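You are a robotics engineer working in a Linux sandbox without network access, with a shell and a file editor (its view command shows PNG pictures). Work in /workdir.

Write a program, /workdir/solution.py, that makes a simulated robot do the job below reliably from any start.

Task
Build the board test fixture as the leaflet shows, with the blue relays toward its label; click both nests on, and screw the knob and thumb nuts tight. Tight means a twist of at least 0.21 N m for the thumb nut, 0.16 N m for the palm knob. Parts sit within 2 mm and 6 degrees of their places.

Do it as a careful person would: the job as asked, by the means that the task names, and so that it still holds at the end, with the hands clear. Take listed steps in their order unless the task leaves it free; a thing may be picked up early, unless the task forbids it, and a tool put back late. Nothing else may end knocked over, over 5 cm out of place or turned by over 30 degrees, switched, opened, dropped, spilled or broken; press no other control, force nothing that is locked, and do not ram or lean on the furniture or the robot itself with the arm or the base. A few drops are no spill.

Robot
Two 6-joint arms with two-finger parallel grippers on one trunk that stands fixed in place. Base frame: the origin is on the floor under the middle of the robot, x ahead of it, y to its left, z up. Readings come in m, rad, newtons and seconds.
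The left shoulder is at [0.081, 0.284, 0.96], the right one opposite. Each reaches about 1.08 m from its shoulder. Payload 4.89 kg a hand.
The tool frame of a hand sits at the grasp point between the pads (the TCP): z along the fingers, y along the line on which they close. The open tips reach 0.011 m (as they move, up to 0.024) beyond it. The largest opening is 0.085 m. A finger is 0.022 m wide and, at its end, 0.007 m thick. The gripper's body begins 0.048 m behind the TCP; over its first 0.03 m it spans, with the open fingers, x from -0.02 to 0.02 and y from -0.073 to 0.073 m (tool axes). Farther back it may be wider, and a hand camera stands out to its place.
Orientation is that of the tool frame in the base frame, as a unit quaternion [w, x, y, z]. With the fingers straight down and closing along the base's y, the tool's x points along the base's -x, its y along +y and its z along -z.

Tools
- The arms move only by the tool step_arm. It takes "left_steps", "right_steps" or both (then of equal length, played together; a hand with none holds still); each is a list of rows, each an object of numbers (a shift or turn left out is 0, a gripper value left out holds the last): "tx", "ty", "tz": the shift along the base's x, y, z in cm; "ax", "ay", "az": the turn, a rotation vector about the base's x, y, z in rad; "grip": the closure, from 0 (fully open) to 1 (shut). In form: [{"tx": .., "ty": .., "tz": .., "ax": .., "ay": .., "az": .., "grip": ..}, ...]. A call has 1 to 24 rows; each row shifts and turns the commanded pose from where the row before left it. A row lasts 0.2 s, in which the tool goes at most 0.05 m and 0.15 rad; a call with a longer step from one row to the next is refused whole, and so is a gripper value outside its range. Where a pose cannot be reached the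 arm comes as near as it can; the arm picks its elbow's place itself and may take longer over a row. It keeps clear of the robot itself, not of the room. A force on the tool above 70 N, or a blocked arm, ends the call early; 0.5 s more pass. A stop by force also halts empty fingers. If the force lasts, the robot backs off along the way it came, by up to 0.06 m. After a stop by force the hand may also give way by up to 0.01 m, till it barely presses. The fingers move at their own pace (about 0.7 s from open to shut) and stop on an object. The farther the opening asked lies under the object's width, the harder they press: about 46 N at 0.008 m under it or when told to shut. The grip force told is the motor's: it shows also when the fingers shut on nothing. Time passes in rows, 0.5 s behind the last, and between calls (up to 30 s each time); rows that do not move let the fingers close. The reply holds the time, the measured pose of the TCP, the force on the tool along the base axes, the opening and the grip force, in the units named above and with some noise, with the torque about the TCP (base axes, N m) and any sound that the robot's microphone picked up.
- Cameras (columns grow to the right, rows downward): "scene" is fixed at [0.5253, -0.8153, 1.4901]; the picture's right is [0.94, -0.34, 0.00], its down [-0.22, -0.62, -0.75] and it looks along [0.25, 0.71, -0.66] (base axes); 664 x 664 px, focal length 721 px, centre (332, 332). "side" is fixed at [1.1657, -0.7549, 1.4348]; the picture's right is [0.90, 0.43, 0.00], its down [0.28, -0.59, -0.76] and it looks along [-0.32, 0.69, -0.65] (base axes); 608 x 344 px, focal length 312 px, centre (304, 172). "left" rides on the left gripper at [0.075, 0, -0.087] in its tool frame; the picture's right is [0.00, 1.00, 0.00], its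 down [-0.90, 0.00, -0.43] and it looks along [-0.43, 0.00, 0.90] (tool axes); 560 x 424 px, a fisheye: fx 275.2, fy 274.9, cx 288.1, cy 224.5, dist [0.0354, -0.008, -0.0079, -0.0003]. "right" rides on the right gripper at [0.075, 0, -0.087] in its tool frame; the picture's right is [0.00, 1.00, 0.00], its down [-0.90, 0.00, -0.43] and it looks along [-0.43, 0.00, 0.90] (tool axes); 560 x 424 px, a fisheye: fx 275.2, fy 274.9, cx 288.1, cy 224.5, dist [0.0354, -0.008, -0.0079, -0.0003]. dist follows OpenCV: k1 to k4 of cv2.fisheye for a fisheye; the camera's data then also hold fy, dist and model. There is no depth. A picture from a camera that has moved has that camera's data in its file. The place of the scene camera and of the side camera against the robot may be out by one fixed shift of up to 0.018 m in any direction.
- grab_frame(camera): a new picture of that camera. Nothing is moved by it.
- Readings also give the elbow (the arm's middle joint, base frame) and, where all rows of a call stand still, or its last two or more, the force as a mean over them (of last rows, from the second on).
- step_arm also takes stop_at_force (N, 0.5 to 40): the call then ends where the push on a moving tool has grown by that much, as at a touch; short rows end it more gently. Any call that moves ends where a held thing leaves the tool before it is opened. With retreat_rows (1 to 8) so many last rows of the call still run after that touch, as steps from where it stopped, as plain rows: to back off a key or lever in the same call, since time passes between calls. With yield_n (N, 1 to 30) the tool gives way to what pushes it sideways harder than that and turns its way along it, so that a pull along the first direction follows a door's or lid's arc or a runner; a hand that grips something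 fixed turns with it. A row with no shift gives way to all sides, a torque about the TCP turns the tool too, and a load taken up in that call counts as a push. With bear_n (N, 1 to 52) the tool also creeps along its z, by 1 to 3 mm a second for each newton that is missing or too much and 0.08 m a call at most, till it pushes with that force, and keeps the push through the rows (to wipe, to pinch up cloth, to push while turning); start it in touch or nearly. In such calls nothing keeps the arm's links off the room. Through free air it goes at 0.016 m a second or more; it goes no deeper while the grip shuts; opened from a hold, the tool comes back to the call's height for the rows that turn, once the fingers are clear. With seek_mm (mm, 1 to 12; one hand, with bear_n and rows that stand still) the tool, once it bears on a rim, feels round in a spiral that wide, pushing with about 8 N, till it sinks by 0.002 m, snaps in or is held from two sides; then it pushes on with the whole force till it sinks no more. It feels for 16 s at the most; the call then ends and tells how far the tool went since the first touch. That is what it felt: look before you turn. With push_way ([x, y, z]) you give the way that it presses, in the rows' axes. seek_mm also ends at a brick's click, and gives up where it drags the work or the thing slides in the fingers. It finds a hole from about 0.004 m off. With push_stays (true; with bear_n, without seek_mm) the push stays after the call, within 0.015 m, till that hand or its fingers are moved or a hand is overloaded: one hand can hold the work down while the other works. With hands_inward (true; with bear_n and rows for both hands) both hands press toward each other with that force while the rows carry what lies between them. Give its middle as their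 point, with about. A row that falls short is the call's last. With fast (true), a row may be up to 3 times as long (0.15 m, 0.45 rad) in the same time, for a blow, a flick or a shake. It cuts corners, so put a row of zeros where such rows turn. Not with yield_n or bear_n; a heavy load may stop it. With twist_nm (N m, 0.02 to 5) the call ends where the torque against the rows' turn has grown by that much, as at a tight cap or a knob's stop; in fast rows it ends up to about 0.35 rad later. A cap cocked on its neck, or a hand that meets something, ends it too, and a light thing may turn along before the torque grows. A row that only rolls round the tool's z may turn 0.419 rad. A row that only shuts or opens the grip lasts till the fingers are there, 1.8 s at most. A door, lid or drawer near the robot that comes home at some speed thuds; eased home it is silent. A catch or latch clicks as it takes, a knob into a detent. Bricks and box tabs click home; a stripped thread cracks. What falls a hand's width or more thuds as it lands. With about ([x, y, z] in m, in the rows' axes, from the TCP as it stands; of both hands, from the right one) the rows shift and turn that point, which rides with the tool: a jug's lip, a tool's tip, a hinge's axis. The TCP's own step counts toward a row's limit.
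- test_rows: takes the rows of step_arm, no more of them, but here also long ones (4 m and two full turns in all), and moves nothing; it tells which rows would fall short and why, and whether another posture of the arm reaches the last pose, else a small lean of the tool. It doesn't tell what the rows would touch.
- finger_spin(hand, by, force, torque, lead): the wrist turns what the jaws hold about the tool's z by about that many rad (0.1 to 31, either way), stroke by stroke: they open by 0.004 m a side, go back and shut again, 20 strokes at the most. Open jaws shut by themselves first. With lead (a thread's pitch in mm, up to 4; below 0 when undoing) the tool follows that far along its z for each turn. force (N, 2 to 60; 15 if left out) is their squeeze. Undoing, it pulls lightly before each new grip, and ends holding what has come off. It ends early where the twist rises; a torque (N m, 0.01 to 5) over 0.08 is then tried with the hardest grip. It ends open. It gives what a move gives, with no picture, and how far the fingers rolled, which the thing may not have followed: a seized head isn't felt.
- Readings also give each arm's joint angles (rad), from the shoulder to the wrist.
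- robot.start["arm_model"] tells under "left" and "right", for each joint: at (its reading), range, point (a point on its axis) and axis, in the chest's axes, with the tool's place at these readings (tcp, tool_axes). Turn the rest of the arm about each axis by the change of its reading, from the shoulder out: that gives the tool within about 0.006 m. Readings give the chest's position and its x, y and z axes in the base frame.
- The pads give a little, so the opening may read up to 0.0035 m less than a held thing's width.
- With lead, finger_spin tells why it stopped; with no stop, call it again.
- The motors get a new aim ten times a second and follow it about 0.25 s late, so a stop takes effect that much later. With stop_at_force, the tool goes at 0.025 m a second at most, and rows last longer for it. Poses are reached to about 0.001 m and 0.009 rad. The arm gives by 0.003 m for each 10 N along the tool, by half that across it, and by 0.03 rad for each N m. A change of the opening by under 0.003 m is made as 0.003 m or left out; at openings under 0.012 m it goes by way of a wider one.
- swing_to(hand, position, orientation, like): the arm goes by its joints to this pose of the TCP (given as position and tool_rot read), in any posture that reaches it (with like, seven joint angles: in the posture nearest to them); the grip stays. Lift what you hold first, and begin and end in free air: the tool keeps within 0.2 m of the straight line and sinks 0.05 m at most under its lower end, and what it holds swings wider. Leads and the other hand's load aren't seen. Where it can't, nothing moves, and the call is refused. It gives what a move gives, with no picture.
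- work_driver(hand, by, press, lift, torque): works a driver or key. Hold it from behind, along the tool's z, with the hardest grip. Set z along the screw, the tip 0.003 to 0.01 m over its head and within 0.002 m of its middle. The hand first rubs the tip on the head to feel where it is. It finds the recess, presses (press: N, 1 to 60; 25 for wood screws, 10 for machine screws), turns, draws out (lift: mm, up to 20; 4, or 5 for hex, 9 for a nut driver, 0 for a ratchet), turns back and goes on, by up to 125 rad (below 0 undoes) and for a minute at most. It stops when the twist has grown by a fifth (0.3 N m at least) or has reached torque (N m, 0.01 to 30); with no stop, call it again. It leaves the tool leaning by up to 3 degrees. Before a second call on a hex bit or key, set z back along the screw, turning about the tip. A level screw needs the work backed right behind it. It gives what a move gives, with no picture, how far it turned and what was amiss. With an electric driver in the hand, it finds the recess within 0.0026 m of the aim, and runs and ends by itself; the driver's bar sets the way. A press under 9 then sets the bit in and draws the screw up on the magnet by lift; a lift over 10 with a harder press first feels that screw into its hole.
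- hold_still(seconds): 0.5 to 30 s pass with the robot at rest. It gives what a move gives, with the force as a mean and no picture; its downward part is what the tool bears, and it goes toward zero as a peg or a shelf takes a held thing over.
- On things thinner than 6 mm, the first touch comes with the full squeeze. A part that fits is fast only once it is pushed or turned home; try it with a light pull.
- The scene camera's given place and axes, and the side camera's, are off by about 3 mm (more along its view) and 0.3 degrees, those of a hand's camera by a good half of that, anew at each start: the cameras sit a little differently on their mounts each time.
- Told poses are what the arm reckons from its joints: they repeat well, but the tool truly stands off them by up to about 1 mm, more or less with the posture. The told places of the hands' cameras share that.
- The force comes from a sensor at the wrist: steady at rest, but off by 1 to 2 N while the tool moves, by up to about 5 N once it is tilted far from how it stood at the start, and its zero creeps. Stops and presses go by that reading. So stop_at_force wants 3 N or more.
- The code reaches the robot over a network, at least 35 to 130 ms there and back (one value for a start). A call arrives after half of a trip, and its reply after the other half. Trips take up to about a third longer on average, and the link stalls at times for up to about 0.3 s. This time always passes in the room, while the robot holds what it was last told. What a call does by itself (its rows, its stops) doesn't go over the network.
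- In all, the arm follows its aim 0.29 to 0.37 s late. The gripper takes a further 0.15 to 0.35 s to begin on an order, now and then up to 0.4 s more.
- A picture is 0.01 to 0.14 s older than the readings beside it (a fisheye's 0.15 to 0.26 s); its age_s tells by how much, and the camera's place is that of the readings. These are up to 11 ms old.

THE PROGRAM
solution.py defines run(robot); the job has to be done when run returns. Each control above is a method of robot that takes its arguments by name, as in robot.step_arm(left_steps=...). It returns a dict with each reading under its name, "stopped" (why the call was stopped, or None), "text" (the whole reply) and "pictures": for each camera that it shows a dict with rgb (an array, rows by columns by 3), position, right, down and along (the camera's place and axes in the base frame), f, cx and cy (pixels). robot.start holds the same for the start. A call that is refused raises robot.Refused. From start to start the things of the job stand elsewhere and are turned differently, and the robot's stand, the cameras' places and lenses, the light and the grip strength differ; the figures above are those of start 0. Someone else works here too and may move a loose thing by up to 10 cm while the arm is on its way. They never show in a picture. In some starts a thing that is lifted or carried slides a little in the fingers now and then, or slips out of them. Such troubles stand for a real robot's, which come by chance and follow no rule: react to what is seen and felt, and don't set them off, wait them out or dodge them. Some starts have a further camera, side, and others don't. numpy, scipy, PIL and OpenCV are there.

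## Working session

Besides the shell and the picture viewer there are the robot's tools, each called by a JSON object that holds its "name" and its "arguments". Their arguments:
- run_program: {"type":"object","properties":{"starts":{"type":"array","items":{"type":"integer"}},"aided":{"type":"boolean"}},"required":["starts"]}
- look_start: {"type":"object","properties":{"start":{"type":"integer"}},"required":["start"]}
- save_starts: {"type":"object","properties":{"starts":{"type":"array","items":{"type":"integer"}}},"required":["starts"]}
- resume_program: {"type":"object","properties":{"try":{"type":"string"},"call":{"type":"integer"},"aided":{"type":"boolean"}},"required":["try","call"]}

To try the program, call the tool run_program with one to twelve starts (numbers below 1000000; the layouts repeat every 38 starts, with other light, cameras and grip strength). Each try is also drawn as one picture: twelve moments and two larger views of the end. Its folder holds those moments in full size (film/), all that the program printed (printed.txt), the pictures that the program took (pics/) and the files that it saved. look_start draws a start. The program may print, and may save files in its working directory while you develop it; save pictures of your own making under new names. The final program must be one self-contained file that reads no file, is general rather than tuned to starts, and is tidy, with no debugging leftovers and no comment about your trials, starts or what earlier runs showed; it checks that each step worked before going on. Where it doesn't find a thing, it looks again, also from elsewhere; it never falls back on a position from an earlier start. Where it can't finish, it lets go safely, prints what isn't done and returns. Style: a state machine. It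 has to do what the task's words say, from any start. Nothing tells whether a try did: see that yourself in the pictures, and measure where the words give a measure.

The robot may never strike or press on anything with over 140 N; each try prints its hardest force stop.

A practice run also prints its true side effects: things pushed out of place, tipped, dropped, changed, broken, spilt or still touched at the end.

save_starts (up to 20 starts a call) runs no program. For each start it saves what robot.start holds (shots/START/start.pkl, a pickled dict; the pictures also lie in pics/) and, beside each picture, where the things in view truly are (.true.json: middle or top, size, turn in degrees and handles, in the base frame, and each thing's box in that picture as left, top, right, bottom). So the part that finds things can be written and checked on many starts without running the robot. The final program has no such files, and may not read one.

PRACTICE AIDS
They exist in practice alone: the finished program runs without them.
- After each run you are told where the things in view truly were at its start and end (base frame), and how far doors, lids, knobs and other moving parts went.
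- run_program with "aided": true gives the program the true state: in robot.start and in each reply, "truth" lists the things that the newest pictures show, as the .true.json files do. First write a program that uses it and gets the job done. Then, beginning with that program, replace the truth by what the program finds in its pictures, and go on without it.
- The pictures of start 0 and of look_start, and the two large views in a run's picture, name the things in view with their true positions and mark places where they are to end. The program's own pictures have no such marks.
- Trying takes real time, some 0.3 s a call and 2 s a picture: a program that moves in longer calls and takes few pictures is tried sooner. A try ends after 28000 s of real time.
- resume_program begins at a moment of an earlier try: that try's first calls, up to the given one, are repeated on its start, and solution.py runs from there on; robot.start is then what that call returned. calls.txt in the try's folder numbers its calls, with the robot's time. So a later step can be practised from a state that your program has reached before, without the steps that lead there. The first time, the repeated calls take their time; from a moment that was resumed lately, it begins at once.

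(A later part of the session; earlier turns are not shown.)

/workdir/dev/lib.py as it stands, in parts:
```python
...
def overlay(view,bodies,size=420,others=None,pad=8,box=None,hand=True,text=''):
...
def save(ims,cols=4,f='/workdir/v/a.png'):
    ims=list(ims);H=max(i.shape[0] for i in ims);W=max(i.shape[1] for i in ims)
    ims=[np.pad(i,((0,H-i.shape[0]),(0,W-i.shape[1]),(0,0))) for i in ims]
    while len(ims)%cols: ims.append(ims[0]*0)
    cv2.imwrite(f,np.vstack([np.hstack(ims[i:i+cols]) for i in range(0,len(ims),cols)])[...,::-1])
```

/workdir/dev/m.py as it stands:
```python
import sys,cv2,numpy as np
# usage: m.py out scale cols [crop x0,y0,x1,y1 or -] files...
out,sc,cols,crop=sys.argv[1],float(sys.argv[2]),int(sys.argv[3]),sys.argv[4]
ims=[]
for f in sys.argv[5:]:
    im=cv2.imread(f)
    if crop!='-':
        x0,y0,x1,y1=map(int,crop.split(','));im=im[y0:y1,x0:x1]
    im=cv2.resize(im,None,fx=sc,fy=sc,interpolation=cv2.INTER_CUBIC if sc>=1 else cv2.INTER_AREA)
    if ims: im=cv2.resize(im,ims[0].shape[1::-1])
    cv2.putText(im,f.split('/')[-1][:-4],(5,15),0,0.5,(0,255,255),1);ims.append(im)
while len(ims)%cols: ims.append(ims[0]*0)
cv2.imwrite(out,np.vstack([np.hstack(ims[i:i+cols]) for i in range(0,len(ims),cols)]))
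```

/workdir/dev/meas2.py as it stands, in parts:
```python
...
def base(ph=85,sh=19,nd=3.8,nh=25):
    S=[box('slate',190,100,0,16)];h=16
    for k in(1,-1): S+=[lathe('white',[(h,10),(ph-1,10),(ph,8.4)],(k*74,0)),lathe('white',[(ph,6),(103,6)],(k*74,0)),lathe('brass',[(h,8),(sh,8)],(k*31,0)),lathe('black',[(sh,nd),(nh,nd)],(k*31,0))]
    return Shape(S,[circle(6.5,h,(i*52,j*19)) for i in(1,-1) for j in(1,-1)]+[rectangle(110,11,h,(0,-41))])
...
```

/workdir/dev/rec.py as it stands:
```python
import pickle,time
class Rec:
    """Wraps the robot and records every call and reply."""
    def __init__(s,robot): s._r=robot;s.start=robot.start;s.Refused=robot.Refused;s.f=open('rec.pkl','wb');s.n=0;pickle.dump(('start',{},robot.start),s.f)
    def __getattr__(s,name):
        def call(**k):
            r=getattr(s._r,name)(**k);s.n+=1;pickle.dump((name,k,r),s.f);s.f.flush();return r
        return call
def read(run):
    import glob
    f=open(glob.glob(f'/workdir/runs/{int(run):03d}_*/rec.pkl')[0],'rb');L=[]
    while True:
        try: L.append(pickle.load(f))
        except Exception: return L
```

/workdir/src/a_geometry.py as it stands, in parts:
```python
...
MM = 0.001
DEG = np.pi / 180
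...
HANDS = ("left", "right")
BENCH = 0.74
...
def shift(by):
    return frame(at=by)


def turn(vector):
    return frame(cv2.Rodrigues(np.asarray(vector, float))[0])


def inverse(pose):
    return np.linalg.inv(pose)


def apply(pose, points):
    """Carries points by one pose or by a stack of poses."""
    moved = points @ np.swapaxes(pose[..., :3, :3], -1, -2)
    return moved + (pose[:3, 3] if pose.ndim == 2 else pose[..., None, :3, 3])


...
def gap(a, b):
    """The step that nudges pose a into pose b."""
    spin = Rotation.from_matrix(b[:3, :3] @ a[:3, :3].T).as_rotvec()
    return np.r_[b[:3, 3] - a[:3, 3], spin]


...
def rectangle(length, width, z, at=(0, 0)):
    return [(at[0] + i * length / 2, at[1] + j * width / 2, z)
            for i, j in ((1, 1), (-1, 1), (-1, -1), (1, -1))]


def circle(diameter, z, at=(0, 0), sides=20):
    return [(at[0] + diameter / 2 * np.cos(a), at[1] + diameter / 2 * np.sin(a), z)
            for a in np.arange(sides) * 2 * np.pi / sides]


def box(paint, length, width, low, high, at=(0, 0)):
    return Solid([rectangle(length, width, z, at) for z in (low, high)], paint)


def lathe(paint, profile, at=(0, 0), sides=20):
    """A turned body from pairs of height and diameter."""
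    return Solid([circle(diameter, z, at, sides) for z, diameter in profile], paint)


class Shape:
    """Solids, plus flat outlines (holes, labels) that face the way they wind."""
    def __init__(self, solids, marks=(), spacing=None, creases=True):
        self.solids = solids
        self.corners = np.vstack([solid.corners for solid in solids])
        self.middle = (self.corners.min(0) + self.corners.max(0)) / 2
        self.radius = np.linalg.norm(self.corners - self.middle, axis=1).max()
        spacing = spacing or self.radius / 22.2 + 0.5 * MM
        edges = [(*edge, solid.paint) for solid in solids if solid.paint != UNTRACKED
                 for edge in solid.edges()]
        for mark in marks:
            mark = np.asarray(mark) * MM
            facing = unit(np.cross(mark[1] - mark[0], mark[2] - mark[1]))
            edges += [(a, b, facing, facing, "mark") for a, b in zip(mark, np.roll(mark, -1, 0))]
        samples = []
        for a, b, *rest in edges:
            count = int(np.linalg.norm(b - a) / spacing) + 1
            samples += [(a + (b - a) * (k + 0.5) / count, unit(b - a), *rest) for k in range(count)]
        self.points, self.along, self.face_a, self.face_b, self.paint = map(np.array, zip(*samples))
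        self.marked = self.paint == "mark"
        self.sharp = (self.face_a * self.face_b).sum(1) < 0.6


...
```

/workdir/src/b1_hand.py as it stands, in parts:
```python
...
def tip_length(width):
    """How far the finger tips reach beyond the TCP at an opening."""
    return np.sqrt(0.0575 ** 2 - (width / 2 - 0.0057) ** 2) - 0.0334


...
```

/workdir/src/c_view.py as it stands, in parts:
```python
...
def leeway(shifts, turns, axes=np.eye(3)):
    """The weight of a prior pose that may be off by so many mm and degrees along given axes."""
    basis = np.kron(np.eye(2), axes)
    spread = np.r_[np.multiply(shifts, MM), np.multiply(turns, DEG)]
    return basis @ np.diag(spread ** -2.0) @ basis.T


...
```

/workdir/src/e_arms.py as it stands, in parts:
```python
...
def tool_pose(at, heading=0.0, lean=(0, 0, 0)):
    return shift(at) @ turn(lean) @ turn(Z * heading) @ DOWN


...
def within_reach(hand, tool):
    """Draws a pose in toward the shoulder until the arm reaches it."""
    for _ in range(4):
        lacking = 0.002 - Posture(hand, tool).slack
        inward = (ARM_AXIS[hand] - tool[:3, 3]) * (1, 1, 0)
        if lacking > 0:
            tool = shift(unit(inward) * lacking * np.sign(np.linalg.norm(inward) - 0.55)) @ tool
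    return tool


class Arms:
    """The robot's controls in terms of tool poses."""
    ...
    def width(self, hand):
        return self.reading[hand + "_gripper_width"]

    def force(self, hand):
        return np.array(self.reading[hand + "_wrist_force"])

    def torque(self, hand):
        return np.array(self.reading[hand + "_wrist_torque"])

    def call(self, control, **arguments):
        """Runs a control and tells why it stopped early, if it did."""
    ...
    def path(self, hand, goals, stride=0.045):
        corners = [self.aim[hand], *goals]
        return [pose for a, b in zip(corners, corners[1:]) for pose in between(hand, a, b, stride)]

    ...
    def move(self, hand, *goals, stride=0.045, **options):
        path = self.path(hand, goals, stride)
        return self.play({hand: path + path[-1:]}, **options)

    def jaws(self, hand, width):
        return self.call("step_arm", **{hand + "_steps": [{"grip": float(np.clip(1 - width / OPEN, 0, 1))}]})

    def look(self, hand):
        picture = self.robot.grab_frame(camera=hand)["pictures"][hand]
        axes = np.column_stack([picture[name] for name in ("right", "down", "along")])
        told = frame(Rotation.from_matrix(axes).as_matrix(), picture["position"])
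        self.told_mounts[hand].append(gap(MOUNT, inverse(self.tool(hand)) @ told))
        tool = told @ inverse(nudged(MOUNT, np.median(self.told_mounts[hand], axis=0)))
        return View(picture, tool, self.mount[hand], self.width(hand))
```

View /workdir/v/a.png

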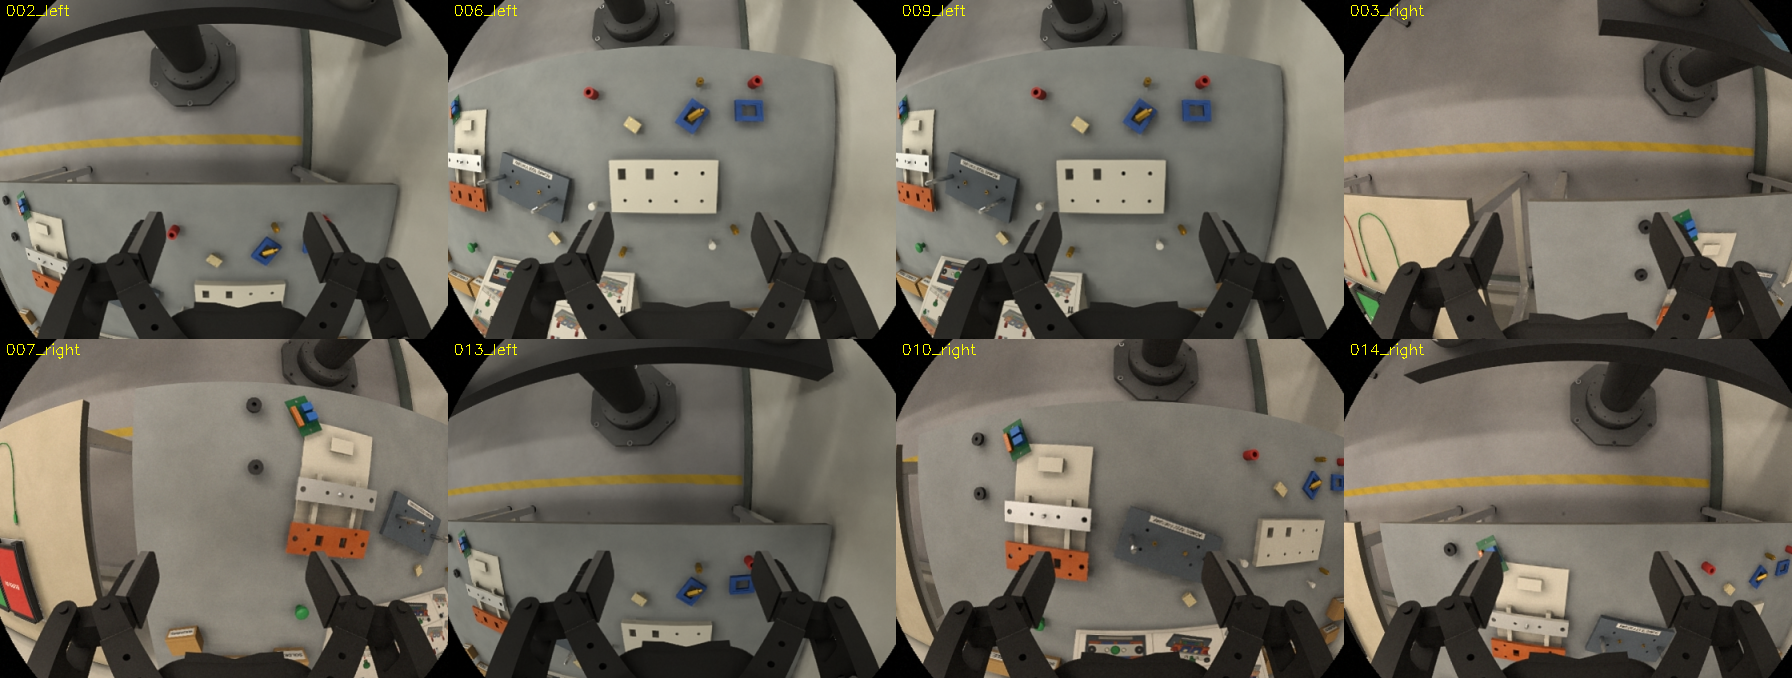

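```bash
cd /workdir && python3 - <<'E'
import re
s=open('src/a_geometry.py').read()
s=s.replace("self.sharp = (self.face_a * self.face_b).sum(1) < 0.6","self.sharp = creases & ((self.face_a * self.face_b).sum(1) < 0.6)")
open('src/a_geometry.py','w').write(s)
s=open('dev/rec.py').read()
s=s.replace("def read(run):","def read(run,start='*'):").replace("{int(run):03d}_*/rec.pkl","{int(run):03d}_start{start}/rec.pkl")
open('dev/rec.py','w').write(s)
E
cat > src/b2_parts.py <<'E'


# ---------------------------------------------------------------- the parts' shapes, in mm

POSTS = ((74, 0), (-74, 0))
PEGS = ((31, 0), (-31, 0))
WINDOWS = ((26, 0), (-26, 0))
CORNERS = ((52, 19), (52, -19), (-52, 19), (-52, -19))

BASE = Shape([box("slate", 190, 100, 0, 16), box("white", 110, 11, 16, 16.2, (0, -41)),
              *(lathe("metal", [(16, 10), (84, 10), (85, 8.4)], at) for at in POSTS),
              *(lathe("metal", [(85, 6), (103, 6)], at) for at in POSTS),
              *(lathe("brass", [(16, 8), (19, 8)], at) for at in PEGS),
              *(lathe("brass", [(19, 4), (25, 3)], at, 8) for at in PEGS)],
             [circle(6.5, 16, at) for at in CORNERS])
BOARD = Shape([box("green", 76, 44, 0, 1.6), box("orange", 40, 9, 1.6, 12, (0, 15.5)),
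               *(box("blue", 15, 19.4, 1.6, 16.6, (x, -9)) for x in (10, -10))],
              [circle(4.6, 1.6, at) for at in PEGS])
PILLAR = Shape([lathe("brass", [(7, 13.86), (33, 13.86)], sides=6),
                lathe("brass", [(0, 3.8), (2, 6), (7, 6)], sides=12),
                lathe("brass", [(33, 6), (38, 6), (40, 3.8)], sides=12)])
PROBE_PLATE = Shape([box("orange", 170, 58, 0, 8)],
                    [*(circle(10.6, 8, at) for at in POSTS), *(circle(6.7, 8, at) for at in CORNERS),
                     *(rectangle(14.4, 20.4, 8, at) for at in WINDOWS)])
BLOCK = Shape([box("beige", 20, 28, 10, 17), box("beige", 14, 20, 0, 10)])
NEST = Shape([box("blue", 40, 54, 0, 10.7)], [rectangle(26, 45, 10.7)])
SLEEVE = Shape([lathe("red", [(0, 20), (30, 20)])], [circle(10.6, 30)])
PRESS_PLATE = Shape([box("metal", 170, 40, 0, 8), lathe("metal", [(8, 6), (19, 6)])],
                    [*(circle(10.6, 8, at) for at in POSTS), *(circle(7.4, 8, at) for at in WINDOWS)])
PIN = Shape([lathe("white", [(22, 14), (31.1, 14), (32, 12.2)]), lathe("white", [(0, 4), (5, 7), (22, 7)], sides=12)])
KNOB = Shape([lathe("green", [(19, 30), (28.4, 30), (31.4, 22), (32.4, 10)], sides=12),
              lathe("green", [(0, 15), (19, 15)])])
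NUT = Shape([lathe("black", [(4.5, 28), (14.6, 28)], sides=12), lathe("black", [(0, 16), (4.5, 16)])],
            [circle(8.4, 14.6)])
E
cat > dev/exp.py <<'E'
from lib import *
from rec import Rec
def at(x,y,yaw,z=BENCH): return shift((x,y,z))@turn(Z*yaw*DEG)
def yaw(p): return np.arctan2(p[1,0],p[0,0])
def mm(g): return np.r_[g[:3]*1e3,g[3:]/DEG]
class E:
    def __init__(s,robot):
        s.R=Rec(robot);s.A=Arms(s.R);s.placed=[]
    def dump(s): pickle.dump((s.A.mount,s.A.told_mounts,s.base,s.placed,getattr(s,'held',None)),open(f'/workdir/v/state.pkl','wb'))
    def load(s,f): s.A.mount,s.A.told_mounts,s.base,s.placed,s.held=pickle.load(open(f,'rb'))
    def log(s,*a): print(f'[{s.R.n}]',*a)
    def calib(s,h):
        v=s.A.look(h);q=fit(*v.hand_body,[v],leeway((3,3,3),(.01,.01,.01)),6*MM,with_hand=False)
        o=inverse(v.tool)@q;s.A.mount[h]=inverse(o)@s.A.mount[h];s.log('calib',h,o[:3,3]*1e3)
    def tool(s,h,pose,tipz,w,ang,off=(0,0),heading=None):
        p=apply(pose,np.array([*off,tipz])*MM)+Z*tip_length(w*MM)
        hd=yaw(pose)+(ang-90)*DEG
        return tool_pose(p,hd)
    def up(s,h,z=.93):
        t=s.A.aim[h].copy();t[2,3]=z;return s.A.move(h,t)
    def over(s,t,z=.93):
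        t=t.copy();t[2,3]=z;return t
    def pick(s,h,shape,pose,tipz,w,ang,off=(0,0),round=False,others=(),spare=16):
        A=s.A;A.jaws(h,OPEN);V=[]
        pr=leeway((20,20,.5),(.1,.1,.01 if round else 30))
        for d in((0,.03,.07),(0,-.03,.04),(0,0,.035)):
            t=s.tool(h,pose,tipz,w,ang,off)@shift((d[0],d[1],-d[2]))
            A.move(h,*([] if V else [s.over(t)]),t);V.append(A.look(h));p=fit(shape,pose,V,pr,8*MM if len(V)==1 else 3*MM,others);s.log('see',mm(gap(pose,p)));pose=p
        A.jaws(h,min(OPEN,(w+spare)*MM));t=s.tool(h,pose,tipz,w,ang,off)
        st=A.move(h,t,stride=.01,stop_at_force=6)
        if st:s.log(st)
        A.jaws(h,(w-8)*MM);s.log('grip',A.width(h),A.reading[h+'_grasp_force'],A.force(h))
        g=inverse(A.tool(h))@pose;g[1,3]-=apply(g,np.array([*off,tipz])*MM)[1]
        A.move(h,shift(Z*.02)@A.aim[h],stride=.01);s.up(h);v=A.look(h)
        q=fit(shape,v.tool@g,[v],leeway((2,.3,.5),(.5,2,.01 if round else 2),v.tool[:3,:3]),3*MM);g2=inverse(v.tool)@q;s.log('in hand',mm(gap(g,g2)))
        s.held=(shape,g2,w,round);s.ims.append(overlay(v,[(shape,q)],300,pad=30))
    def hover(s,h,seat,above,spin=0):
        A=s.A;shape,g,w,round=s.held;rel=shift(np.array(seat)*MM)@turn(Z*spin*DEG)
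        for k,up in enumerate((above+15,above+3)):
            t=s.base@shift(Z*up*MM)@rel@inverse(g)
            st=A.move(h,*([] if k else [s.over(t)]),t);v=A.look(h)
            b=fit(BASE,s.base,[v],leeway((5,5,2),(.3,.3,2)),3*MM,[(shape,v.tool@g)]+[(a,s.base@p) for a,p in s.placed])
            s.log('base',mm(gap(s.base,b)),'off',mm(gap(t,v.tool)),st or '')
            for a,p in s.placed:
                if a.radius>.08:
                    b=fit(a,s.base@p,[v],leeway((5,5,2),(.3,.3,2)),3*MM,[(shape,v.tool@g),(BASE,s.base)]+[(c,s.base@r) for c,r in s.placed if c is not a])@inverse(p);s.log('plate',mm(gap(s.base,b)))
            s.base=b
        s.ims.append(overlay(v,[(shape,v.tool@g),(BASE,s.base)]+[(a,s.base@p) for a,p in s.placed],300,pad=40))
        s.rel=rel;s.goal=s.base@rel@inverse(g)
        A.move(h,shift(Z*(above+1.5)*MM)@s.goal)
    def tell(s,h,what,st=None):
        A=s.A;s.log(what,mm(gap(s.goal,A.tool(h))),'F',A.force(h),'T',A.torque(h),'w',A.width(h),[(k,v) for k,v in A.reading.items() if 'sound' in k or 'hear' in k],st or '')
    def insert(s,h,f=8):
        st=s.A.move(h,shift(-Z*.004)@s.goal,stride=.003,stop_at_force=f);s.tell(h,'insert',st)
    def release(s,h):
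        A=s.A;A.jaws(h,min(OPEN,(s.held[2]+6)*MM));s.tell(h,'open');st=A.move(h,shift(Z*.03)@A.aim[h],stride=.01);v=A.look(h);s.placed.append((s.held[0],s.rel))
        s.ims.append(overlay(v,[(s.held[0],s.base@s.rel)],300,pad=40));s.up(h)
    ims=[]
    def park(s,h): s.A.move(h,tool_pose((.45,.3*SIDE[h],1.04)))
E
cat > solution.py <<'E'
import sys;sys.path.insert(0,'/workdir/dev')
from exp import *
def run(robot):
    e=E(robot);e.base=at(.787,-.049,-16)
    try:
        for h in HANDS: e.calib(h)
        h='right'
        e.pick(h,BOARD,at(.826,-.411,70),4,35,0,(0,-7));e.hover(h,(0,0,19),6);e.insert(h);print(e.A.reading['text']);e.release(h);e.park(h)
        h='left'
        for p,ang,c in((at(.699,.334,-49,.751),150,(52,19)),(at(.786,.132,-132),210,(52,-19)),(at(.723,.098,93),-30,(-52,19)),(at(.638,.151,19),30,(-52,-19))):
            e.pick(h,PILLAR,p,20,12,ang);e.hover(h,(*c,9),7,(30 if c[0]*c[1]>0 else 150)-ang);e.insert(h);e.release(h)
        e.park(h);h='right'
        e.pick(h,PROBE_PLATE,at(.961,-.264,-98,.76),-2,58,90);e.hover(h,(0,0,42),61);e.insert(h);e.release(h);e.park(h)
        e.dump()
    finally: save(e.ims,6)
E
```

```text
(no output)
```

{"name": "run_program", "arguments": {"starts": [0]}}

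```text
start 0: the program ran to its end; ended at 199 s after 143 calls; force stops 0; side effects: none; picture: runs/006_start0/film.png
truly, at the start (base frame, m): fixture base middle [0.787, -0.049, 0.791], turned -16.0 degrees; relay board middle [0.826, -0.411, 0.748], turned 70.0 degrees; brass pillar middle [0.699, 0.334, 0.771], turned -49.0 degrees; brass pillar middle [0.786, 0.132, 0.76], turned -132.0 degrees; brass pillar middle [0.723, 0.098, 0.76], turned 93.0 degrees; brass pillar middle [0.638, 0.151, 0.76], turned 19.0 degrees; probe plate middle [0.961, -0.264, 0.764], turned -98.0 degrees; press plate middle [0.872, -0.251, 0.769], turned -98.0 degrees; probe block middle [0.633, 0.265, 0.749], turned 123.0 degrees; spring sleeve middle [0.759, 0.069, 0.755], turned -101.0 degrees; presser pin middle [0.816, 0.416, 0.756], turned -131.0 degrees; probe block middle [0.865, 0.432, 0.749], turned -3.0 degrees; spring sleeve middle [0.679, 0.184, 0.755], turned 175.0 degrees; presser pin middle [0.727, 0.194, 0.756], turned 142.0 degrees; board nest middle [0.71, 0.315, 0.745], turned -90.0 degrees; thumb nut middle [0.924, -0.415, 0.747], turned 111.0 degrees
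truly, at the end (base frame, m): fixture base middle [0.787, -0.049, 0.791], turned -16.0 degrees; relay board middle [0.787, -0.049, 0.768], turned -16.0 degrees; brass pillar middle [0.842, -0.045, 0.77], turned -107.0 degrees; brass pillar middle [0.832, -0.081, 0.77], turned -45.0 degrees; brass pillar middle [0.742, -0.017, 0.77], turned -166.0 degrees; brass pillar middle [0.732, -0.054, 0.77], turned -44.0 degrees; probe plate middle [0.963, -0.263, 0.764], turned -98.0 degrees; press plate middle [0.872, -0.251, 0.769], turned -98.0 degrees; probe block middle [0.633, 0.265, 0.749], turned 123.0 degrees; spring sleeve middle [0.759, 0.069, 0.755], turned -101.0 degrees; presser pin middle [0.816, 0.416, 0.756], turned -131.0 degrees; probe block middle [0.865, 0.432, 0.749], turned -3.0 degrees; spring sleeve middle [0.679, 0.184, 0.755], turned 175.0 degrees; presser pin middle [0.727, 0.194, 0.756], turned 142.0 degrees; board nest middle [0.71, 0.315, 0.745], turned -90.0 degrees; thumb nut middle [0.924, -0.415, 0.747], turned 111.0 degrees
.4   0.29 -0.37 -0.28] F [ 0.  -0.5  1.6] T [ 0.01 -0.07  0.  ] w 0.0136 [] stopped in row 6 (left hand): the force on the tool changed by as much as was asked; the commanded pose now lies on the row's line, as far along as the tool got
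[69] open [ 0.17  0.22 -0.4   0.29 -0.37 -0.28] F [-0.3 -0.4  0.2] T [ 0.04 -0.06 -0.01] w 0.0184 [] 
[75] see [  0.45  -0.16  -0.01   0.02  -0.02 -22.17]
[77] see [-0.2  -0.45 -0.44 -0.01  0.01 -7.  ]
[79] see [-0.05 -0.02  0.16  0.01  0.    0.1 ]
[82] grip 0.0141 38.6 [0.4 0.2 0.6]
[85] in hand [-0.3   0.07 -0.07 -0.36 -0.24  0.59]
[87] base [ 0.26  0.12 -0.66  0.04 -0.11 -0.06] off [-0.79  0.04 -0.02  0.23  0.25 -0.15] 
[89] base [-0.19 -0.17  0.69  0.03  0.15 -0.08] off [-0.47 -0.35  0.38  0.1   0.07  0.29] 
[91] insert [ 0.37  0.37 -0.36 -0.19  0.04 -0.21] F [-0.3 -0.3  1.7] T [ 0.03 -0.06  0.  ] w 0.0136 [] stopped in row 6 (left hand): the force on the tool changed by as much as was asked; the commanded pose now lies on the row's line, as far along as the tool got
[92] open [ 0.37  0.47 -0.46 -0.23  0.15 -0.21] F [-0.4 -0.3  0.6] T [ 0.04 -0.06  0.01] w 0.0184 [] 
[98] see [ 0.37 -0.63 -0.01  0.01 -0.   31.63]
[100] see [-0.16  0.26  0.05  0.   -0.01 -0.25]
[102] see [ 0.02  0.17  0.09 -0.01  0.   -3.48]
[105] grip 0.0136 37.1 [ 0.2 -0.1  0.1]
[108] in hand [-0.37  0.04  0.19 -0.44 -0.02 -0.89]
[110] base [-0.17 -0.28 -0.29 -0.22 -0.01  0.15] off [ 0.41 -0.53  0.45  0.26 -0.13  0.12] 
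[112] base [ 0.27  0.22  0.2  -0.13  0.01 -0.03] off [ 0.24  0.15 -0.53  0.02  0.04 -0.01] 
[114] insert [-0.27 -0.16  0.06 -0.41 -0.22 -0.05] F [-0.4 -0.3  1.3] T [ 0.03 -0.01  0.  ] w 0.0136 [] stopped in row 6 (left hand): the force on the tool changed by as much as was asked; the commanded pose now lies on the row's line, as far along as the tool got
[115] open [-0.27 -0.26  0.06 -0.41 -0.22 -0.05] F [ 0.2 -0.4  0.5] T [ 0.06  0.04 -0.01] w 0.0184 [] 
[122] see [-0.51 -0.12  0.05 -0.01  0.   -0.15]
[124] see [ 0.39  0.33  0.35 -0.02  0.   -0.04]
[126] see [ 0.12 -0.09  0.01 -0.09  0.02 -0.01]
[129] grip 0.0579 45.0 [-1.2  0.8  3.1]
[132] in hand [ 0.56 -0.1   0.04 -0.07 -1.81  0.08]
[134] base [0. 0. 0. 0. 0. 0.] off [-0.25 -0.46  0.32 -0.07  0.13 -0.18] 
[136] base [0. 0. 0. 0. 0. 0.] off [-0.12 -0.38 -0.01 -0.06  0.09  0.32] 
[138] insert [-0.64 -0.1  -3.86  0.03  0.11 -0.15] F [-0.7  1.1 -0.5] T [-0.16 -0.11  0.  ] w 0.0504 [] 
[139] open [-0.64 -0.1  -3.86 -0.08  0.13 -0.15] F [-0.7  0.9 -0.5] T [-0.13 -0.11 -0.01] w 0.0643 []
```

```bash
cd /workdir && head -40 runs/006_start0/printed.txt | cut -c1-200; python3 - <<'E'
import sys;sys.path.insert(0,'dev')
from lib import *
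from rec import read
L=read(6)
for i in range(127,134):
    n,k,r=L[i]
    if n!='grab_frame': print(i,n,len(k.get('right_steps',[])),r['time'],r['right_position'],r['right_gripper_width'],r['right_grasp_force'],r['right_wrist_force'],r['stopped'],[x for x in r if x not in L[0][2]])
print(L[0][2].keys())
E
```

```text
[1] calib left [-0.75 -1.98 -1.46]
[2] calib right [ 0.61  0.27 -0.77]
[5] see [-0.08 -0.35 -0.15  0.    0.   -0.41]
[7] see [ 0.12 -0.02  0.1   0.01 -0.    0.07]
[9] see [-0.01 -0.04 -0.01  0.01 -0.01  0.04]
[12] grip 0.0347 36.1 [-0.5  0.6 -0.4]
[15] in hand [-0.17 -0.06 -0.09 -0.   -0.2  -0.04]
[17] base [-0.39 -0.71  0.6  -0.35  0.19  0.32] off [-0.13 -1.09 -0.22 -0.29  0.01  0.3 ] 
[19] base [ 0.24 -0.05  0.17 -0.03  0.04 -0.02] off [ 0.48 -0.81  0.1   0.07 -0.18 -0.01] 
[21] insert [ 0.52  0.05 -0.18 -0.09  0.09 -0.02] F [-0.4  0.9  0. ] T [-0.12 -0.07  0.01] w 0.0347 [] stopped in row 5 (right hand): the force on the tool changed by as much as was asked; the command
time: 26.5
left_position: [0.5645, 0.3628, 1.0553]
left_tool_rot: [0.0, 0.0, 1.0, 0.0]
left_wrist_force: [-0.4, 0.1, 0.1]
left_wrist_torque: [-0.02, -0.06, 0.0]
left_gripper_width: 0.0851
left_grasp_force: 0.0
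left_joint angles: [-0.155, 0.017, 0.0, 1.778, 1.796, 1.571, -0.155]
left_elbow: [0.069, 0.4138, 1.3851]
right_position: [0.7857, -0.0562, 0.7858]
right_tool_rot: [-0.002, 0.798, 0.603, 0.0]
right_wrist_force: [-0.4, 0.9, 0.0]
right_wrist_torque: [-0.12, -0.07, 0.01]
right_gripper_width: 0.0347
right_grasp_force: 36.2
right_joint angles: [0.298, 0.965, 0.0, 1.065, 2.028, 1.567, 2.145]
right_elbow: [0.3921, -0.3111, 1.2019]
right joints allow a turn about the tool's z of: [0.873, -5.061]
chest position: [-0.0, 0.0002, 0.9601]
chest axes: [[1.0, 0.0, 0.0], [0.0, 1.0, 0.0], [0.0, 0.0, 1.0]]
stopped in row 5 (right hand): the force on the tool changed by as much as was asked; the commanded pose now lies on the row's line, as far along as the tool got
[22] open [ 0.52  0.05 -0.18 -0.09  0.09 -0.02] F [-0.3  0.6 -1. ] T [-0.08 -0.04  0.01] w 0.0408 [] 
[29] see [  0.67  -0.11  -0.05   0.01  -0.01 -30.  ]
[31] see [-0.2   0.25  0.07  0.03 -0.    2.99]
[33] see [-0.01 -0.02  0.26  0.04  0.   -1.73]
[36] grip 0.0141 40.3 [ 0.2 -0.5  0.5]
[39] in hand [ 0.11 -0.19  0.14  0.43 -0.3  -0.3 ]
[41] base [ 0.49  0.12  0.22 -0.01 -0.01  0.09] off [ -4.66   9.88 113.84  -0.27  -0.36   1.27] 
[43] base [-0.45 -0.1  -0.31  0.18 -0.15 -0.04] off [ 0.29 -0.1   0.25 -0.1  -0.    0.42] 
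[45] insert [ 0.1  -0.1   0.93  0.33  0.04 -0.11] F [0.5 0.3 1.5] T [ 0.11 -0.05 -0.01] w 0.0136 [] stopped in row 6 (left hand): the force on the tool changed by as much as was asked; the commanded p
127 step_arm 1 171.5 [0.9609, -0.2646, 0.8121] 0.0744 0.0 [-0.5, 0.3, 0.5] None ['left_mean force', 'right_mean force', "right joints allow a turn about the tool's z of"]
128 step_arm 5 173.9 [0.9606, -0.2639, 0.7779] 0.0744 0.1 [0.1, 0.3, -0.8] None ["right joints allow a turn about the tool's z of"]
129 step_arm 1 176.1 [0.9605, -0.2638, 0.7782] 0.0579 45.0 [-1.2, 0.8, 3.1] None ['left_mean force', 'right_mean force', "right joints allow a turn about the tool's z of"]
130 step_arm 4 177.7 [0.961, -0.2639, 0.7975] 0.0579 45.0 [-0.5, 0.2, -1.3] None ["right joints allow a turn about the tool's z of"]
131 step_arm 4 178.8 [0.9602, -0.2639, 0.8743] 0.0472 0.0 [-0.5, 1.1, -1.3] stopped in row 3 (right hand): the held thing left the tool; the commanded pose is now the measured one ['right hand out of reach, approached as far as the arm can', "right joints allow a turn about the tool's z of", 'stopped in row 3 (right hand)']
133 step_arm 13 182.4 [0.7881, -0.0493, 0.877] 0.0504 0.2 [-1.1, 0.2, -0.5] None ["right joints allow a turn about the tool's z of"]
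dict_keys(['stopped', 'text', 'time', 'left_position', 'left_tool_rot', 'left_wrist_force', 'left_wrist_torque', 'left_gripper_width', 'left_grasp_force', 'left_joint angles', 'left_elbow', 'right_position', 'right_tool_rot', 'right_wrist_force', 'right_wrist_torque', 'right_gripper_width', 'right_grasp_force', 'right_joint angles', 'right_elbow', 'chest position', 'chest axes', 'pictures', 'arm_model'])
```

View /workdir/v/a.png

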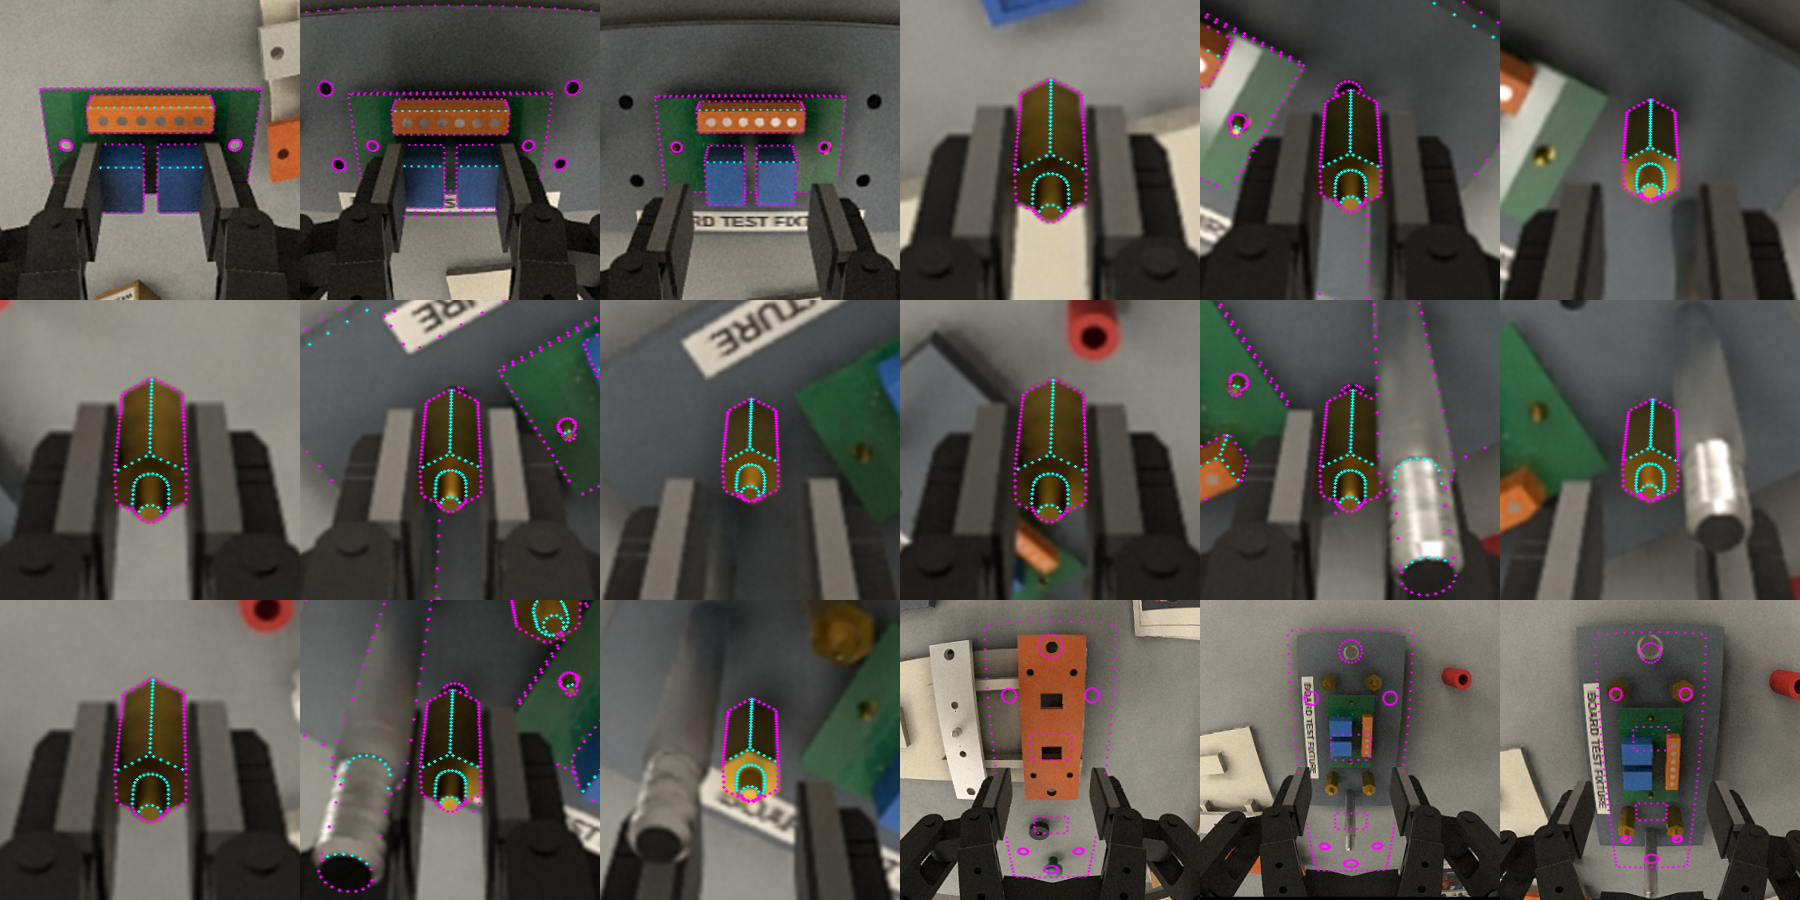

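```bash
cd /workdir && python3 - <<'E'
import sys;sys.path.insert(0,'dev')
from lib import *
from rec import read
L=read(6)
for i in (38,40,42,131):
    n,k,r=L[i];h='left' if 'left_steps' in k else 'right'
    print(i,n,np.array([list(s.values()) for s in k[h+'_steps']]).round(2).tolist(),r['time'],r[h+'_position'],r[h+'_joint angles'],r['stopped'],{x:r[x] for x in r if x not in L[0][2]})
E
```

```text
38 step_arm [[0.0, 0.0, 3.81, 0.0, 0.0, 0.0], [0.0, 0.0, 3.81, 0.0, 0.0, 0.0], [0.0, 0.0, 3.81, 0.0, 0.0, 0.0], [0.0, 0.0, 0.0, 0.0, 0.0, 0.0]] 51.1 [0.6996, 0.3341, 0.9302] [-0.075, 0.436, 0.0, 1.592, 2.028, 1.573, -0.384] None {"left joints allow a turn about the tool's z of": [2.618, -3.316]}
40 step_arm [[1.43, -3.8, -0.0, -0.0, -0.0, -0.1], [1.43, -3.8, -0.0, -0.0, -0.0, -0.1], [1.43, -3.8, -0.0, -0.0, -0.0, -0.1], [1.43, -3.8, -0.0, -0.0, -0.0, -0.1], [1.43, -3.8, -0.0, -0.0, -0.0, -0.1], [1.43, -3.8, -0.0, 0.0, -0.0, -0.1], [1.43, -3.8, -0.0, 0.0, -0.0, -0.1], [1.43, -3.8, -0.0, 0.0, -0.0, -0.1], [1.43, -3.8, -0.0, 0.0, -0.0, -0.1], [1.43, -3.8, -0.0, 0.0, -0.0, -0.1], [0.0, 0.0, -3.8, -0.0, 0.0, -0.0], [0.0, 0.0, -3.8, -0.0, 0.0, -0.0], [0.0, 0.0, -3.8, -0.0, 0.0, -0.0], [0.0, 0.0, 0.0, -0.0, 0.0, -0.0]] 54.4 [0.8376, -0.0354, 0.9296] [0.38, 1.281, 0.0, 0.059, 1.349, 1.571, -0.923] None {'left hand out of reach, approached as far as the arm can': 'row 10 (row 10: joint 3 at its end (1 is at the shoulder); short by 0.012 m and 0.017 rad)', "left joints allow a turn about the tool's z of": [2.094, -3.84]}
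42 step_arm [[0.17, -0.33, -4.18, 0.0, 0.0, -0.01], [0.17, -0.33, -4.18, 0.0, 0.0, -0.01], [0.17, -0.33, -4.18, 0.0, 0.0, -0.01], [0.0, 0.0, 0.0, -0.0, 0.0, 0.0]] 56.3 [0.8429, -0.0454, 0.8042] [0.389, 1.3, 0.0, 0.342, 1.644, 1.571, -0.929] None {"left joints allow a turn about the tool's z of": [2.094, -3.84]}
131 step_arm [[0.0, 0.0, 4.41, 0.0, -0.0, -0.0], [0.0, 0.0, 4.41, 0.0, -0.0, -0.0], [0.0, 0.0, 4.41, 0.0, -0.0, -0.0], [0.0, 0.0, 0.0, 0.0, -0.0, -0.0]] 178.8 [0.9602, -0.2639, 0.8743] [0.023, 1.358, 0.0, 0.045, 1.41, 1.567, 1.742] stopped in row 3 (right hand): the held thing left the tool; the commanded pose is now the measured one {'right hand out of reach, approached as far as the arm can': 'row 2 (row 2: joint 3 at its end (1 is at the shoulder); short by 0.011 m and 0.0 rad)', "right joints allow a turn about the tool's z of": [1.222, -4.712], 'stopped in row 3 (right hand)': 'the held thing left the tool; the commanded pose is now the measured one'}
```

```bash
cd /workdir && sed -n 115,123p runs/006_start0/calls.txt | cut -c1-150; sed -i 's/t=s.A.aim\[h\].copy();t\[2,3\]=z;return s.A.move(h,t)/t=s.A.aim[h].copy();t[2,3]=z;return s.A.move(h,within_reach(h,t))/; s/t=t.copy();t\[2,3\]=z;return t/t=t.copy();t[2,3]=z;return within_reach(s.h,t)/; s/A=s.A;A.jaws(h,OPEN);V=\[\]/A=s.A;A.jaws(h,OPEN);V=[];s.h=h/' dev/exp.py; sed -i 's/lacking = 0.002 - /lacking = 0.006 - /' src/e_arms.py
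cat > solution.py <<'E'
import sys;sys.path.insert(0,'/workdir/dev')
from exp import *
def run(robot):
    e=E(robot);e.base=at(.787,-.0495,-16)
    e.placed=[(BOARD,shift((0,0,.019)))]+[(PILLAR,shift(np.array([*c,9])*MM)) for c in CORNERS]
    try:
        for h in HANDS: e.A.jaws(h,OPEN);e.calib(h)
        h='right'
        e.pick(h,PROBE_PLATE,at(.961,-.264,-98,.76),-8,58,90);e.hover(h,(0,0,42),61);e.insert(h);e.release(h);e.park(h)
        h='left'
        for p,ang,c in((at(.633,.265,123),0,(26,0)),(at(.865,.432,-3),180,(-26,0))):
            e.pick(h,BLOCK,p,11,20,ang);e.hover(h,(*c,40),10,180-ang);e.insert(h);e.release(h)
        e.pick(h,NEST,at(.71,.315,-90),2,40,180);e.hover(h,(26,0,50),7,0);e.insert(h,4)
        for f in (10,20,30,40,50):
            st=e.A.call('step_arm',left_steps=[{}]*3,bear_n=f);e.tell(h,'bear',st);print(e.A.reading['text'].split('chest axes')[1])
        e.release(h)
        e.park(h)
        e.dump()
    finally: save(e.ims,6)
E
```

```text
115 154.6 s step_arm
116 156.3 s step_arm
117 156.4 s grab_frame
118 158.2 s step_arm
119 161.3 s step_arm
120 162.9 s step_arm
121 166.3 s step_arm
122 166.3 s grab_frame
123 168.2 s step_arm
```

{"name": "resume_program", "arguments": {"try": "006_start0", "call": 119}}

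```text
start 0: the program ran to its end; ended at 303 s after 103 calls; force stops 0; side effects: none; picture: runs/007_start0/film.png
truly, at the start (base frame, m): fixture base middle [0.787, -0.049, 0.791], turned -16.0 degrees; relay board middle [0.826, -0.411, 0.748], turned 70.0 degrees; brass pillar middle [0.699, 0.334, 0.771], turned -49.0 degrees; brass pillar middle [0.786, 0.132, 0.76], turned -132.0 degrees; brass pillar middle [0.723, 0.098, 0.76], turned 93.0 degrees; brass pillar middle [0.638, 0.151, 0.76], turned 19.0 degrees; probe plate middle [0.961, -0.264, 0.764], turned -98.0 degrees; press plate middle [0.872, -0.251, 0.769], turned -98.0 degrees; probe block middle [0.633, 0.265, 0.749], turned 123.0 degrees; spring sleeve middle [0.759, 0.069, 0.755], turned -101.0 degrees; presser pin middle [0.816, 0.416, 0.756], turned -131.0 degrees; probe block middle [0.865, 0.432, 0.749], turned -3.0 degrees; spring sleeve middle [0.679, 0.184, 0.755], turned 175.0 degrees; presser pin middle [0.727, 0.194, 0.756], turned 142.0 degrees; board nest middle [0.71, 0.315, 0.745], turned -90.0 degrees; thumb nut middle [0.924, -0.415, 0.747], turned 111.0 degrees
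truly, at the end (base frame, m): fixture base middle [0.788, -0.049, 0.791], turned -16.0 degrees; relay board middle [0.788, -0.049, 0.768], turned -16.0 degrees; brass pillar middle [0.843, -0.045, 0.77], turned -108.0 degrees; brass pillar middle [0.832, -0.081, 0.77], turned -46.0 degrees; brass pillar middle [0.743, -0.016, 0.77], turned -167.0 degrees; brass pillar middle [0.733, -0.053, 0.77], turned -45.0 degrees; probe plate middle [0.957, -0.264, 0.764], turned -98.0 degrees; press plate middle [0.872, -0.251, 0.769], turned -98.0 degrees; probe block middle [0.812, -0.058, 0.775], turned 166.0 degrees; spring sleeve middle [0.759, 0.069, 0.755], turned -101.0 degrees; presser pin middle [0.816, 0.416, 0.756], turned -131.0 degrees; probe block middle [0.751, -0.038, 0.772], turned 161.0 degrees; spring sleeve middle [0.679, 0.184, 0.755], turned 175.0 degrees; presser pin middle [0.727, 0.194, 0.756], turned 142.0 degrees; board nest middle [0.819, -0.057, 0.792], turned -15.0 degrees; thumb nut middle [0.924, -0.415, 0.747], turned 111.0 degrees
 see [-0.03 -0.11  0.2  -0.   -0.01  0.25]
[61] grip 0.02 35.8 [0.  0.1 0.1]
[64] in hand [-0.23  0.06  0.53  0.29  1.59 -0.03]
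[66] base [-0.25  2.3   1.07  0.21 -0.13 -0.24] off [ 0.23 -0.57  0.56 -0.18 -0.08  0.11] 
[66] plate [ 1.95  2.41 -3.65  0.07  0.01 -0.17]
[68] base [-0.11  0.07 -0.07  0.04 -0.2   0.26] off [ 0.69 -0.01  0.29 -0.25 -0.08  0.28] 
[68] plate [ 1.17 -0.82 -0.77  0.03 -0.01  0.09]
[70] insert [ 0.44 -0.32  1.6   0.27  0.09 -0.  ] F [ 0.  -0.1  1.6] T [ 0.01 -0.01  0.01] w 0.02 [] stopped in row 7 (left hand): the force on the tool changed by as much as was asked; the commanded pose now lies on the row's line, as far along as the tool got
[71] open [ 0.44 -0.22  1.5   0.27  0.09 -0.  ] F [-0.2 -0.2  0.4] T [ 0.03 -0.02  0.02] w 0.0259 [] 
[77] see [ 0.5  -0.43  0.21 -0.   -0.02 -0.09]
[79] see [-0.5   0.2   0.53  0.01  0.    0.07]
[81] see [ 0.08  0.03  0.16  0.01 -0.    0.04]
[84] grip 0.04 40.0 [ 0.1 -0.4  0.6]
[87] in hand [-0.39 -0.07  0.59  0.08 -0.28 -0.27]
[89] base [-1.47  0.73  0.85  0.11 -0.3  -0.18] off [-0.64 -0.9  -0.26  0.05 -0.11 -0.06] 
[89] plate [ 0.11  1.95 -2.93 -0.06 -0.04  1.01]
[91] base [-1.54  0.11  0.    0.2  -0.15 -0.73] off [-0.61 -0.62  5.13 -0.25 -1.12 -0.17] 
[91] plate [-0.4   0.81 -1.65 -0.09 -0.06 -0.4 ]
[93] insert [ 0.41 -1.67 16.27 -0.88 -1.91  0.05] F [-3.7  1.3  2.4] T [-0.05 -0.2   0.  ] w 0.04 [] stopped in row 3 (left hand): the force on the tool changed by as much as was asked; the commanded pose now lies on the row's line, as far along as the tool got
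[94] bear [ 0.71 -1.87 15.77 -1.22 -2.6   0.05] F [-5.6  2.5  8.8] T [-0.16 -0.47  0.02] w 0.04 [] 
: [[1.0, 0.0, 0.0004], [0.0, 1.0, -0.0001], [-0.0004, 0.0001, 1.0]]
[95] bear [ 1.01 -1.97 14.77 -1.53 -3.7   0.06] F [-10.8   5.3  19.5] T [-0.31 -1.02  0.01] w 0.04 [] 
: [[1.0, 0.0, 0.0008], [0.0, 1.0, -0.0002], [-0.0008, 0.0002, 1.0]]
[96] bear [ 1.51 -2.17 13.87 -1.8  -4.48  0.06] F [-13.2   7.1  26.5] T [-0.51 -1.42  0.03] w 0.04 [] 
: [[1.0, 0.0, 0.0011], [0.0, 1.0, -0.0002], [-0.0011, 0.0002, 1.0]]
[97] bear [ 2.01 -2.37 13.17 -2.2  -5.66  0.2 ] F [-18.3  10.5  37. ] T [-0.7  -1.9   0.06] w 0.04 [] 
: [[1.0, 0.0, 0.0015], [0.0, 1.0, -0.0003], [-0.0015, 0.0003, 1.0]]
[98] bear [ 2.41 -2.57 12.27 -2.68 -6.74  0.2 ] F [-21.2  12.2  47.2] T [-0.86 -2.32  0.09] w 0.04 [] 
: [[1.0, 0.0, 0.0018], [0.0, 1.0, -0.0004], [-0.0018, 0.0004, 1.0]]
[99] open [ 1.01 -2.47 11.27 -2.61 -6.83  0.36] F [-25.   13.6  46.5] T [-0.9  -2.54  0.09] w 0.0451 []
```

```bash
cd /workdir && cat > dev/calls.py <<'E'
import sys;sys.path.insert(0,'/workdir/dev')
import numpy as np
from rec import read
run,st=(sys.argv[1].split(':')+['*'])[:2]
L=read(run,st)
for i in range(int(sys.argv[2]),min(len(L),int(sys.argv[3])+1)):
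    n,k,r=L[i]
    if n=='grab_frame': print(i,'pic',k['camera']);continue
    for h in [h for h in ('left','right') if h+'_steps' in k or k.get('hand')==h]:
        S=k.get(h+'_steps',[]);tot=np.round([sum(s.get(a,0) for s in S)*10 for a in('tx','ty','tz')],1)
        print(i,n if n!='step_arm' else '',h[0],len(S),tot.tolist() if S and 'tx' in S[0] else '',{a:(round(b,3) if isinstance(b,float) else b) for a,b in k.items() if '_steps' not in a and a!='hand'} or '',[round((1-s['grip'])*85.2,1) for s in S if 'grip' in s] or '',r['time'],r[h+'_position'],'w',r[h+'_gripper_width'],r[h+'_grasp_force'],r[h+'_wrist_force'],r[h+'_wrist_torque'],(r['stopped'] or '')[:75],{x[:50]:str(r[x])[:200] for x in r if x not in L[0][2] and 'allow' not in x and 'mean' not in x and 'stopped in' not in x} or '')
E
python3 dev/calls.py 7 12 22; python3 dev/m.py v/a.png 0.8 3 - $(ls runs/007_start0/pics/*right.png | head -7 | tail -3)
```

```text
12  r 1   [74.0] 174.7 [0.9605, -0.2639, 0.8063] w 0.0739 0.0 [-0.9, 1.2, 0.2] [-0.18, -0.13, -0.01]  
13  r 5 [0.3, 0.1, -35.2] {'stop_at_force': 6}  177.1 [0.9609, -0.2645, 0.7713] w 0.0739 0.1 [-0.2, 0.7, 0.0] [-0.09, -0.03, 0.0]  
14  r 1   [50.0] 178.4 [0.9609, -0.2645, 0.7716] w 0.0579 36.4 [-1.0, 0.2, -0.1] [-0.01, -0.12, 0.01]  
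15  r 4 [0.0, 0.0, 20.0]   180.0 [0.961, -0.2646, 0.7911] w 0.0579 35.7 [-0.9, 0.4, -0.8] [-0.05, -0.12, -0.02]  
16  r 5 [-21.5, -3.7, 138.7]   181.4 [0.9422, -0.2673, 0.9136] w 0.0499 0.1 [-0.8, 0.4, -0.9] [-0.05, -0.11, -0.03] stopped in row 4 (right hand): the held thing left the tool; the commanded  
17 pic right
18  r 13 [-153.7, 217.6, -44.2]   185.0 [0.7879, -0.0491, 0.8686] w 0.0499 0.1 [0.0, 0.0, -0.5] [0.01, 0.01, -0.02]  
19 pic right
20  r 2 [0.3, -0.3, -11.6]   186.5 [0.7879, -0.0492, 0.8574] w 0.0499 0.0 [-0.3, 0.1, -0.5] [-0.01, -0.05, 0.0]  
21 pic right
22  r 2 [0.3, -0.3, -1.5]   187.9 [0.7887, -0.0496, 0.8557] w 0.0499 0.0 [-1.2, 0.9, -1.0] [-0.12, -0.16, -0.01]  
```

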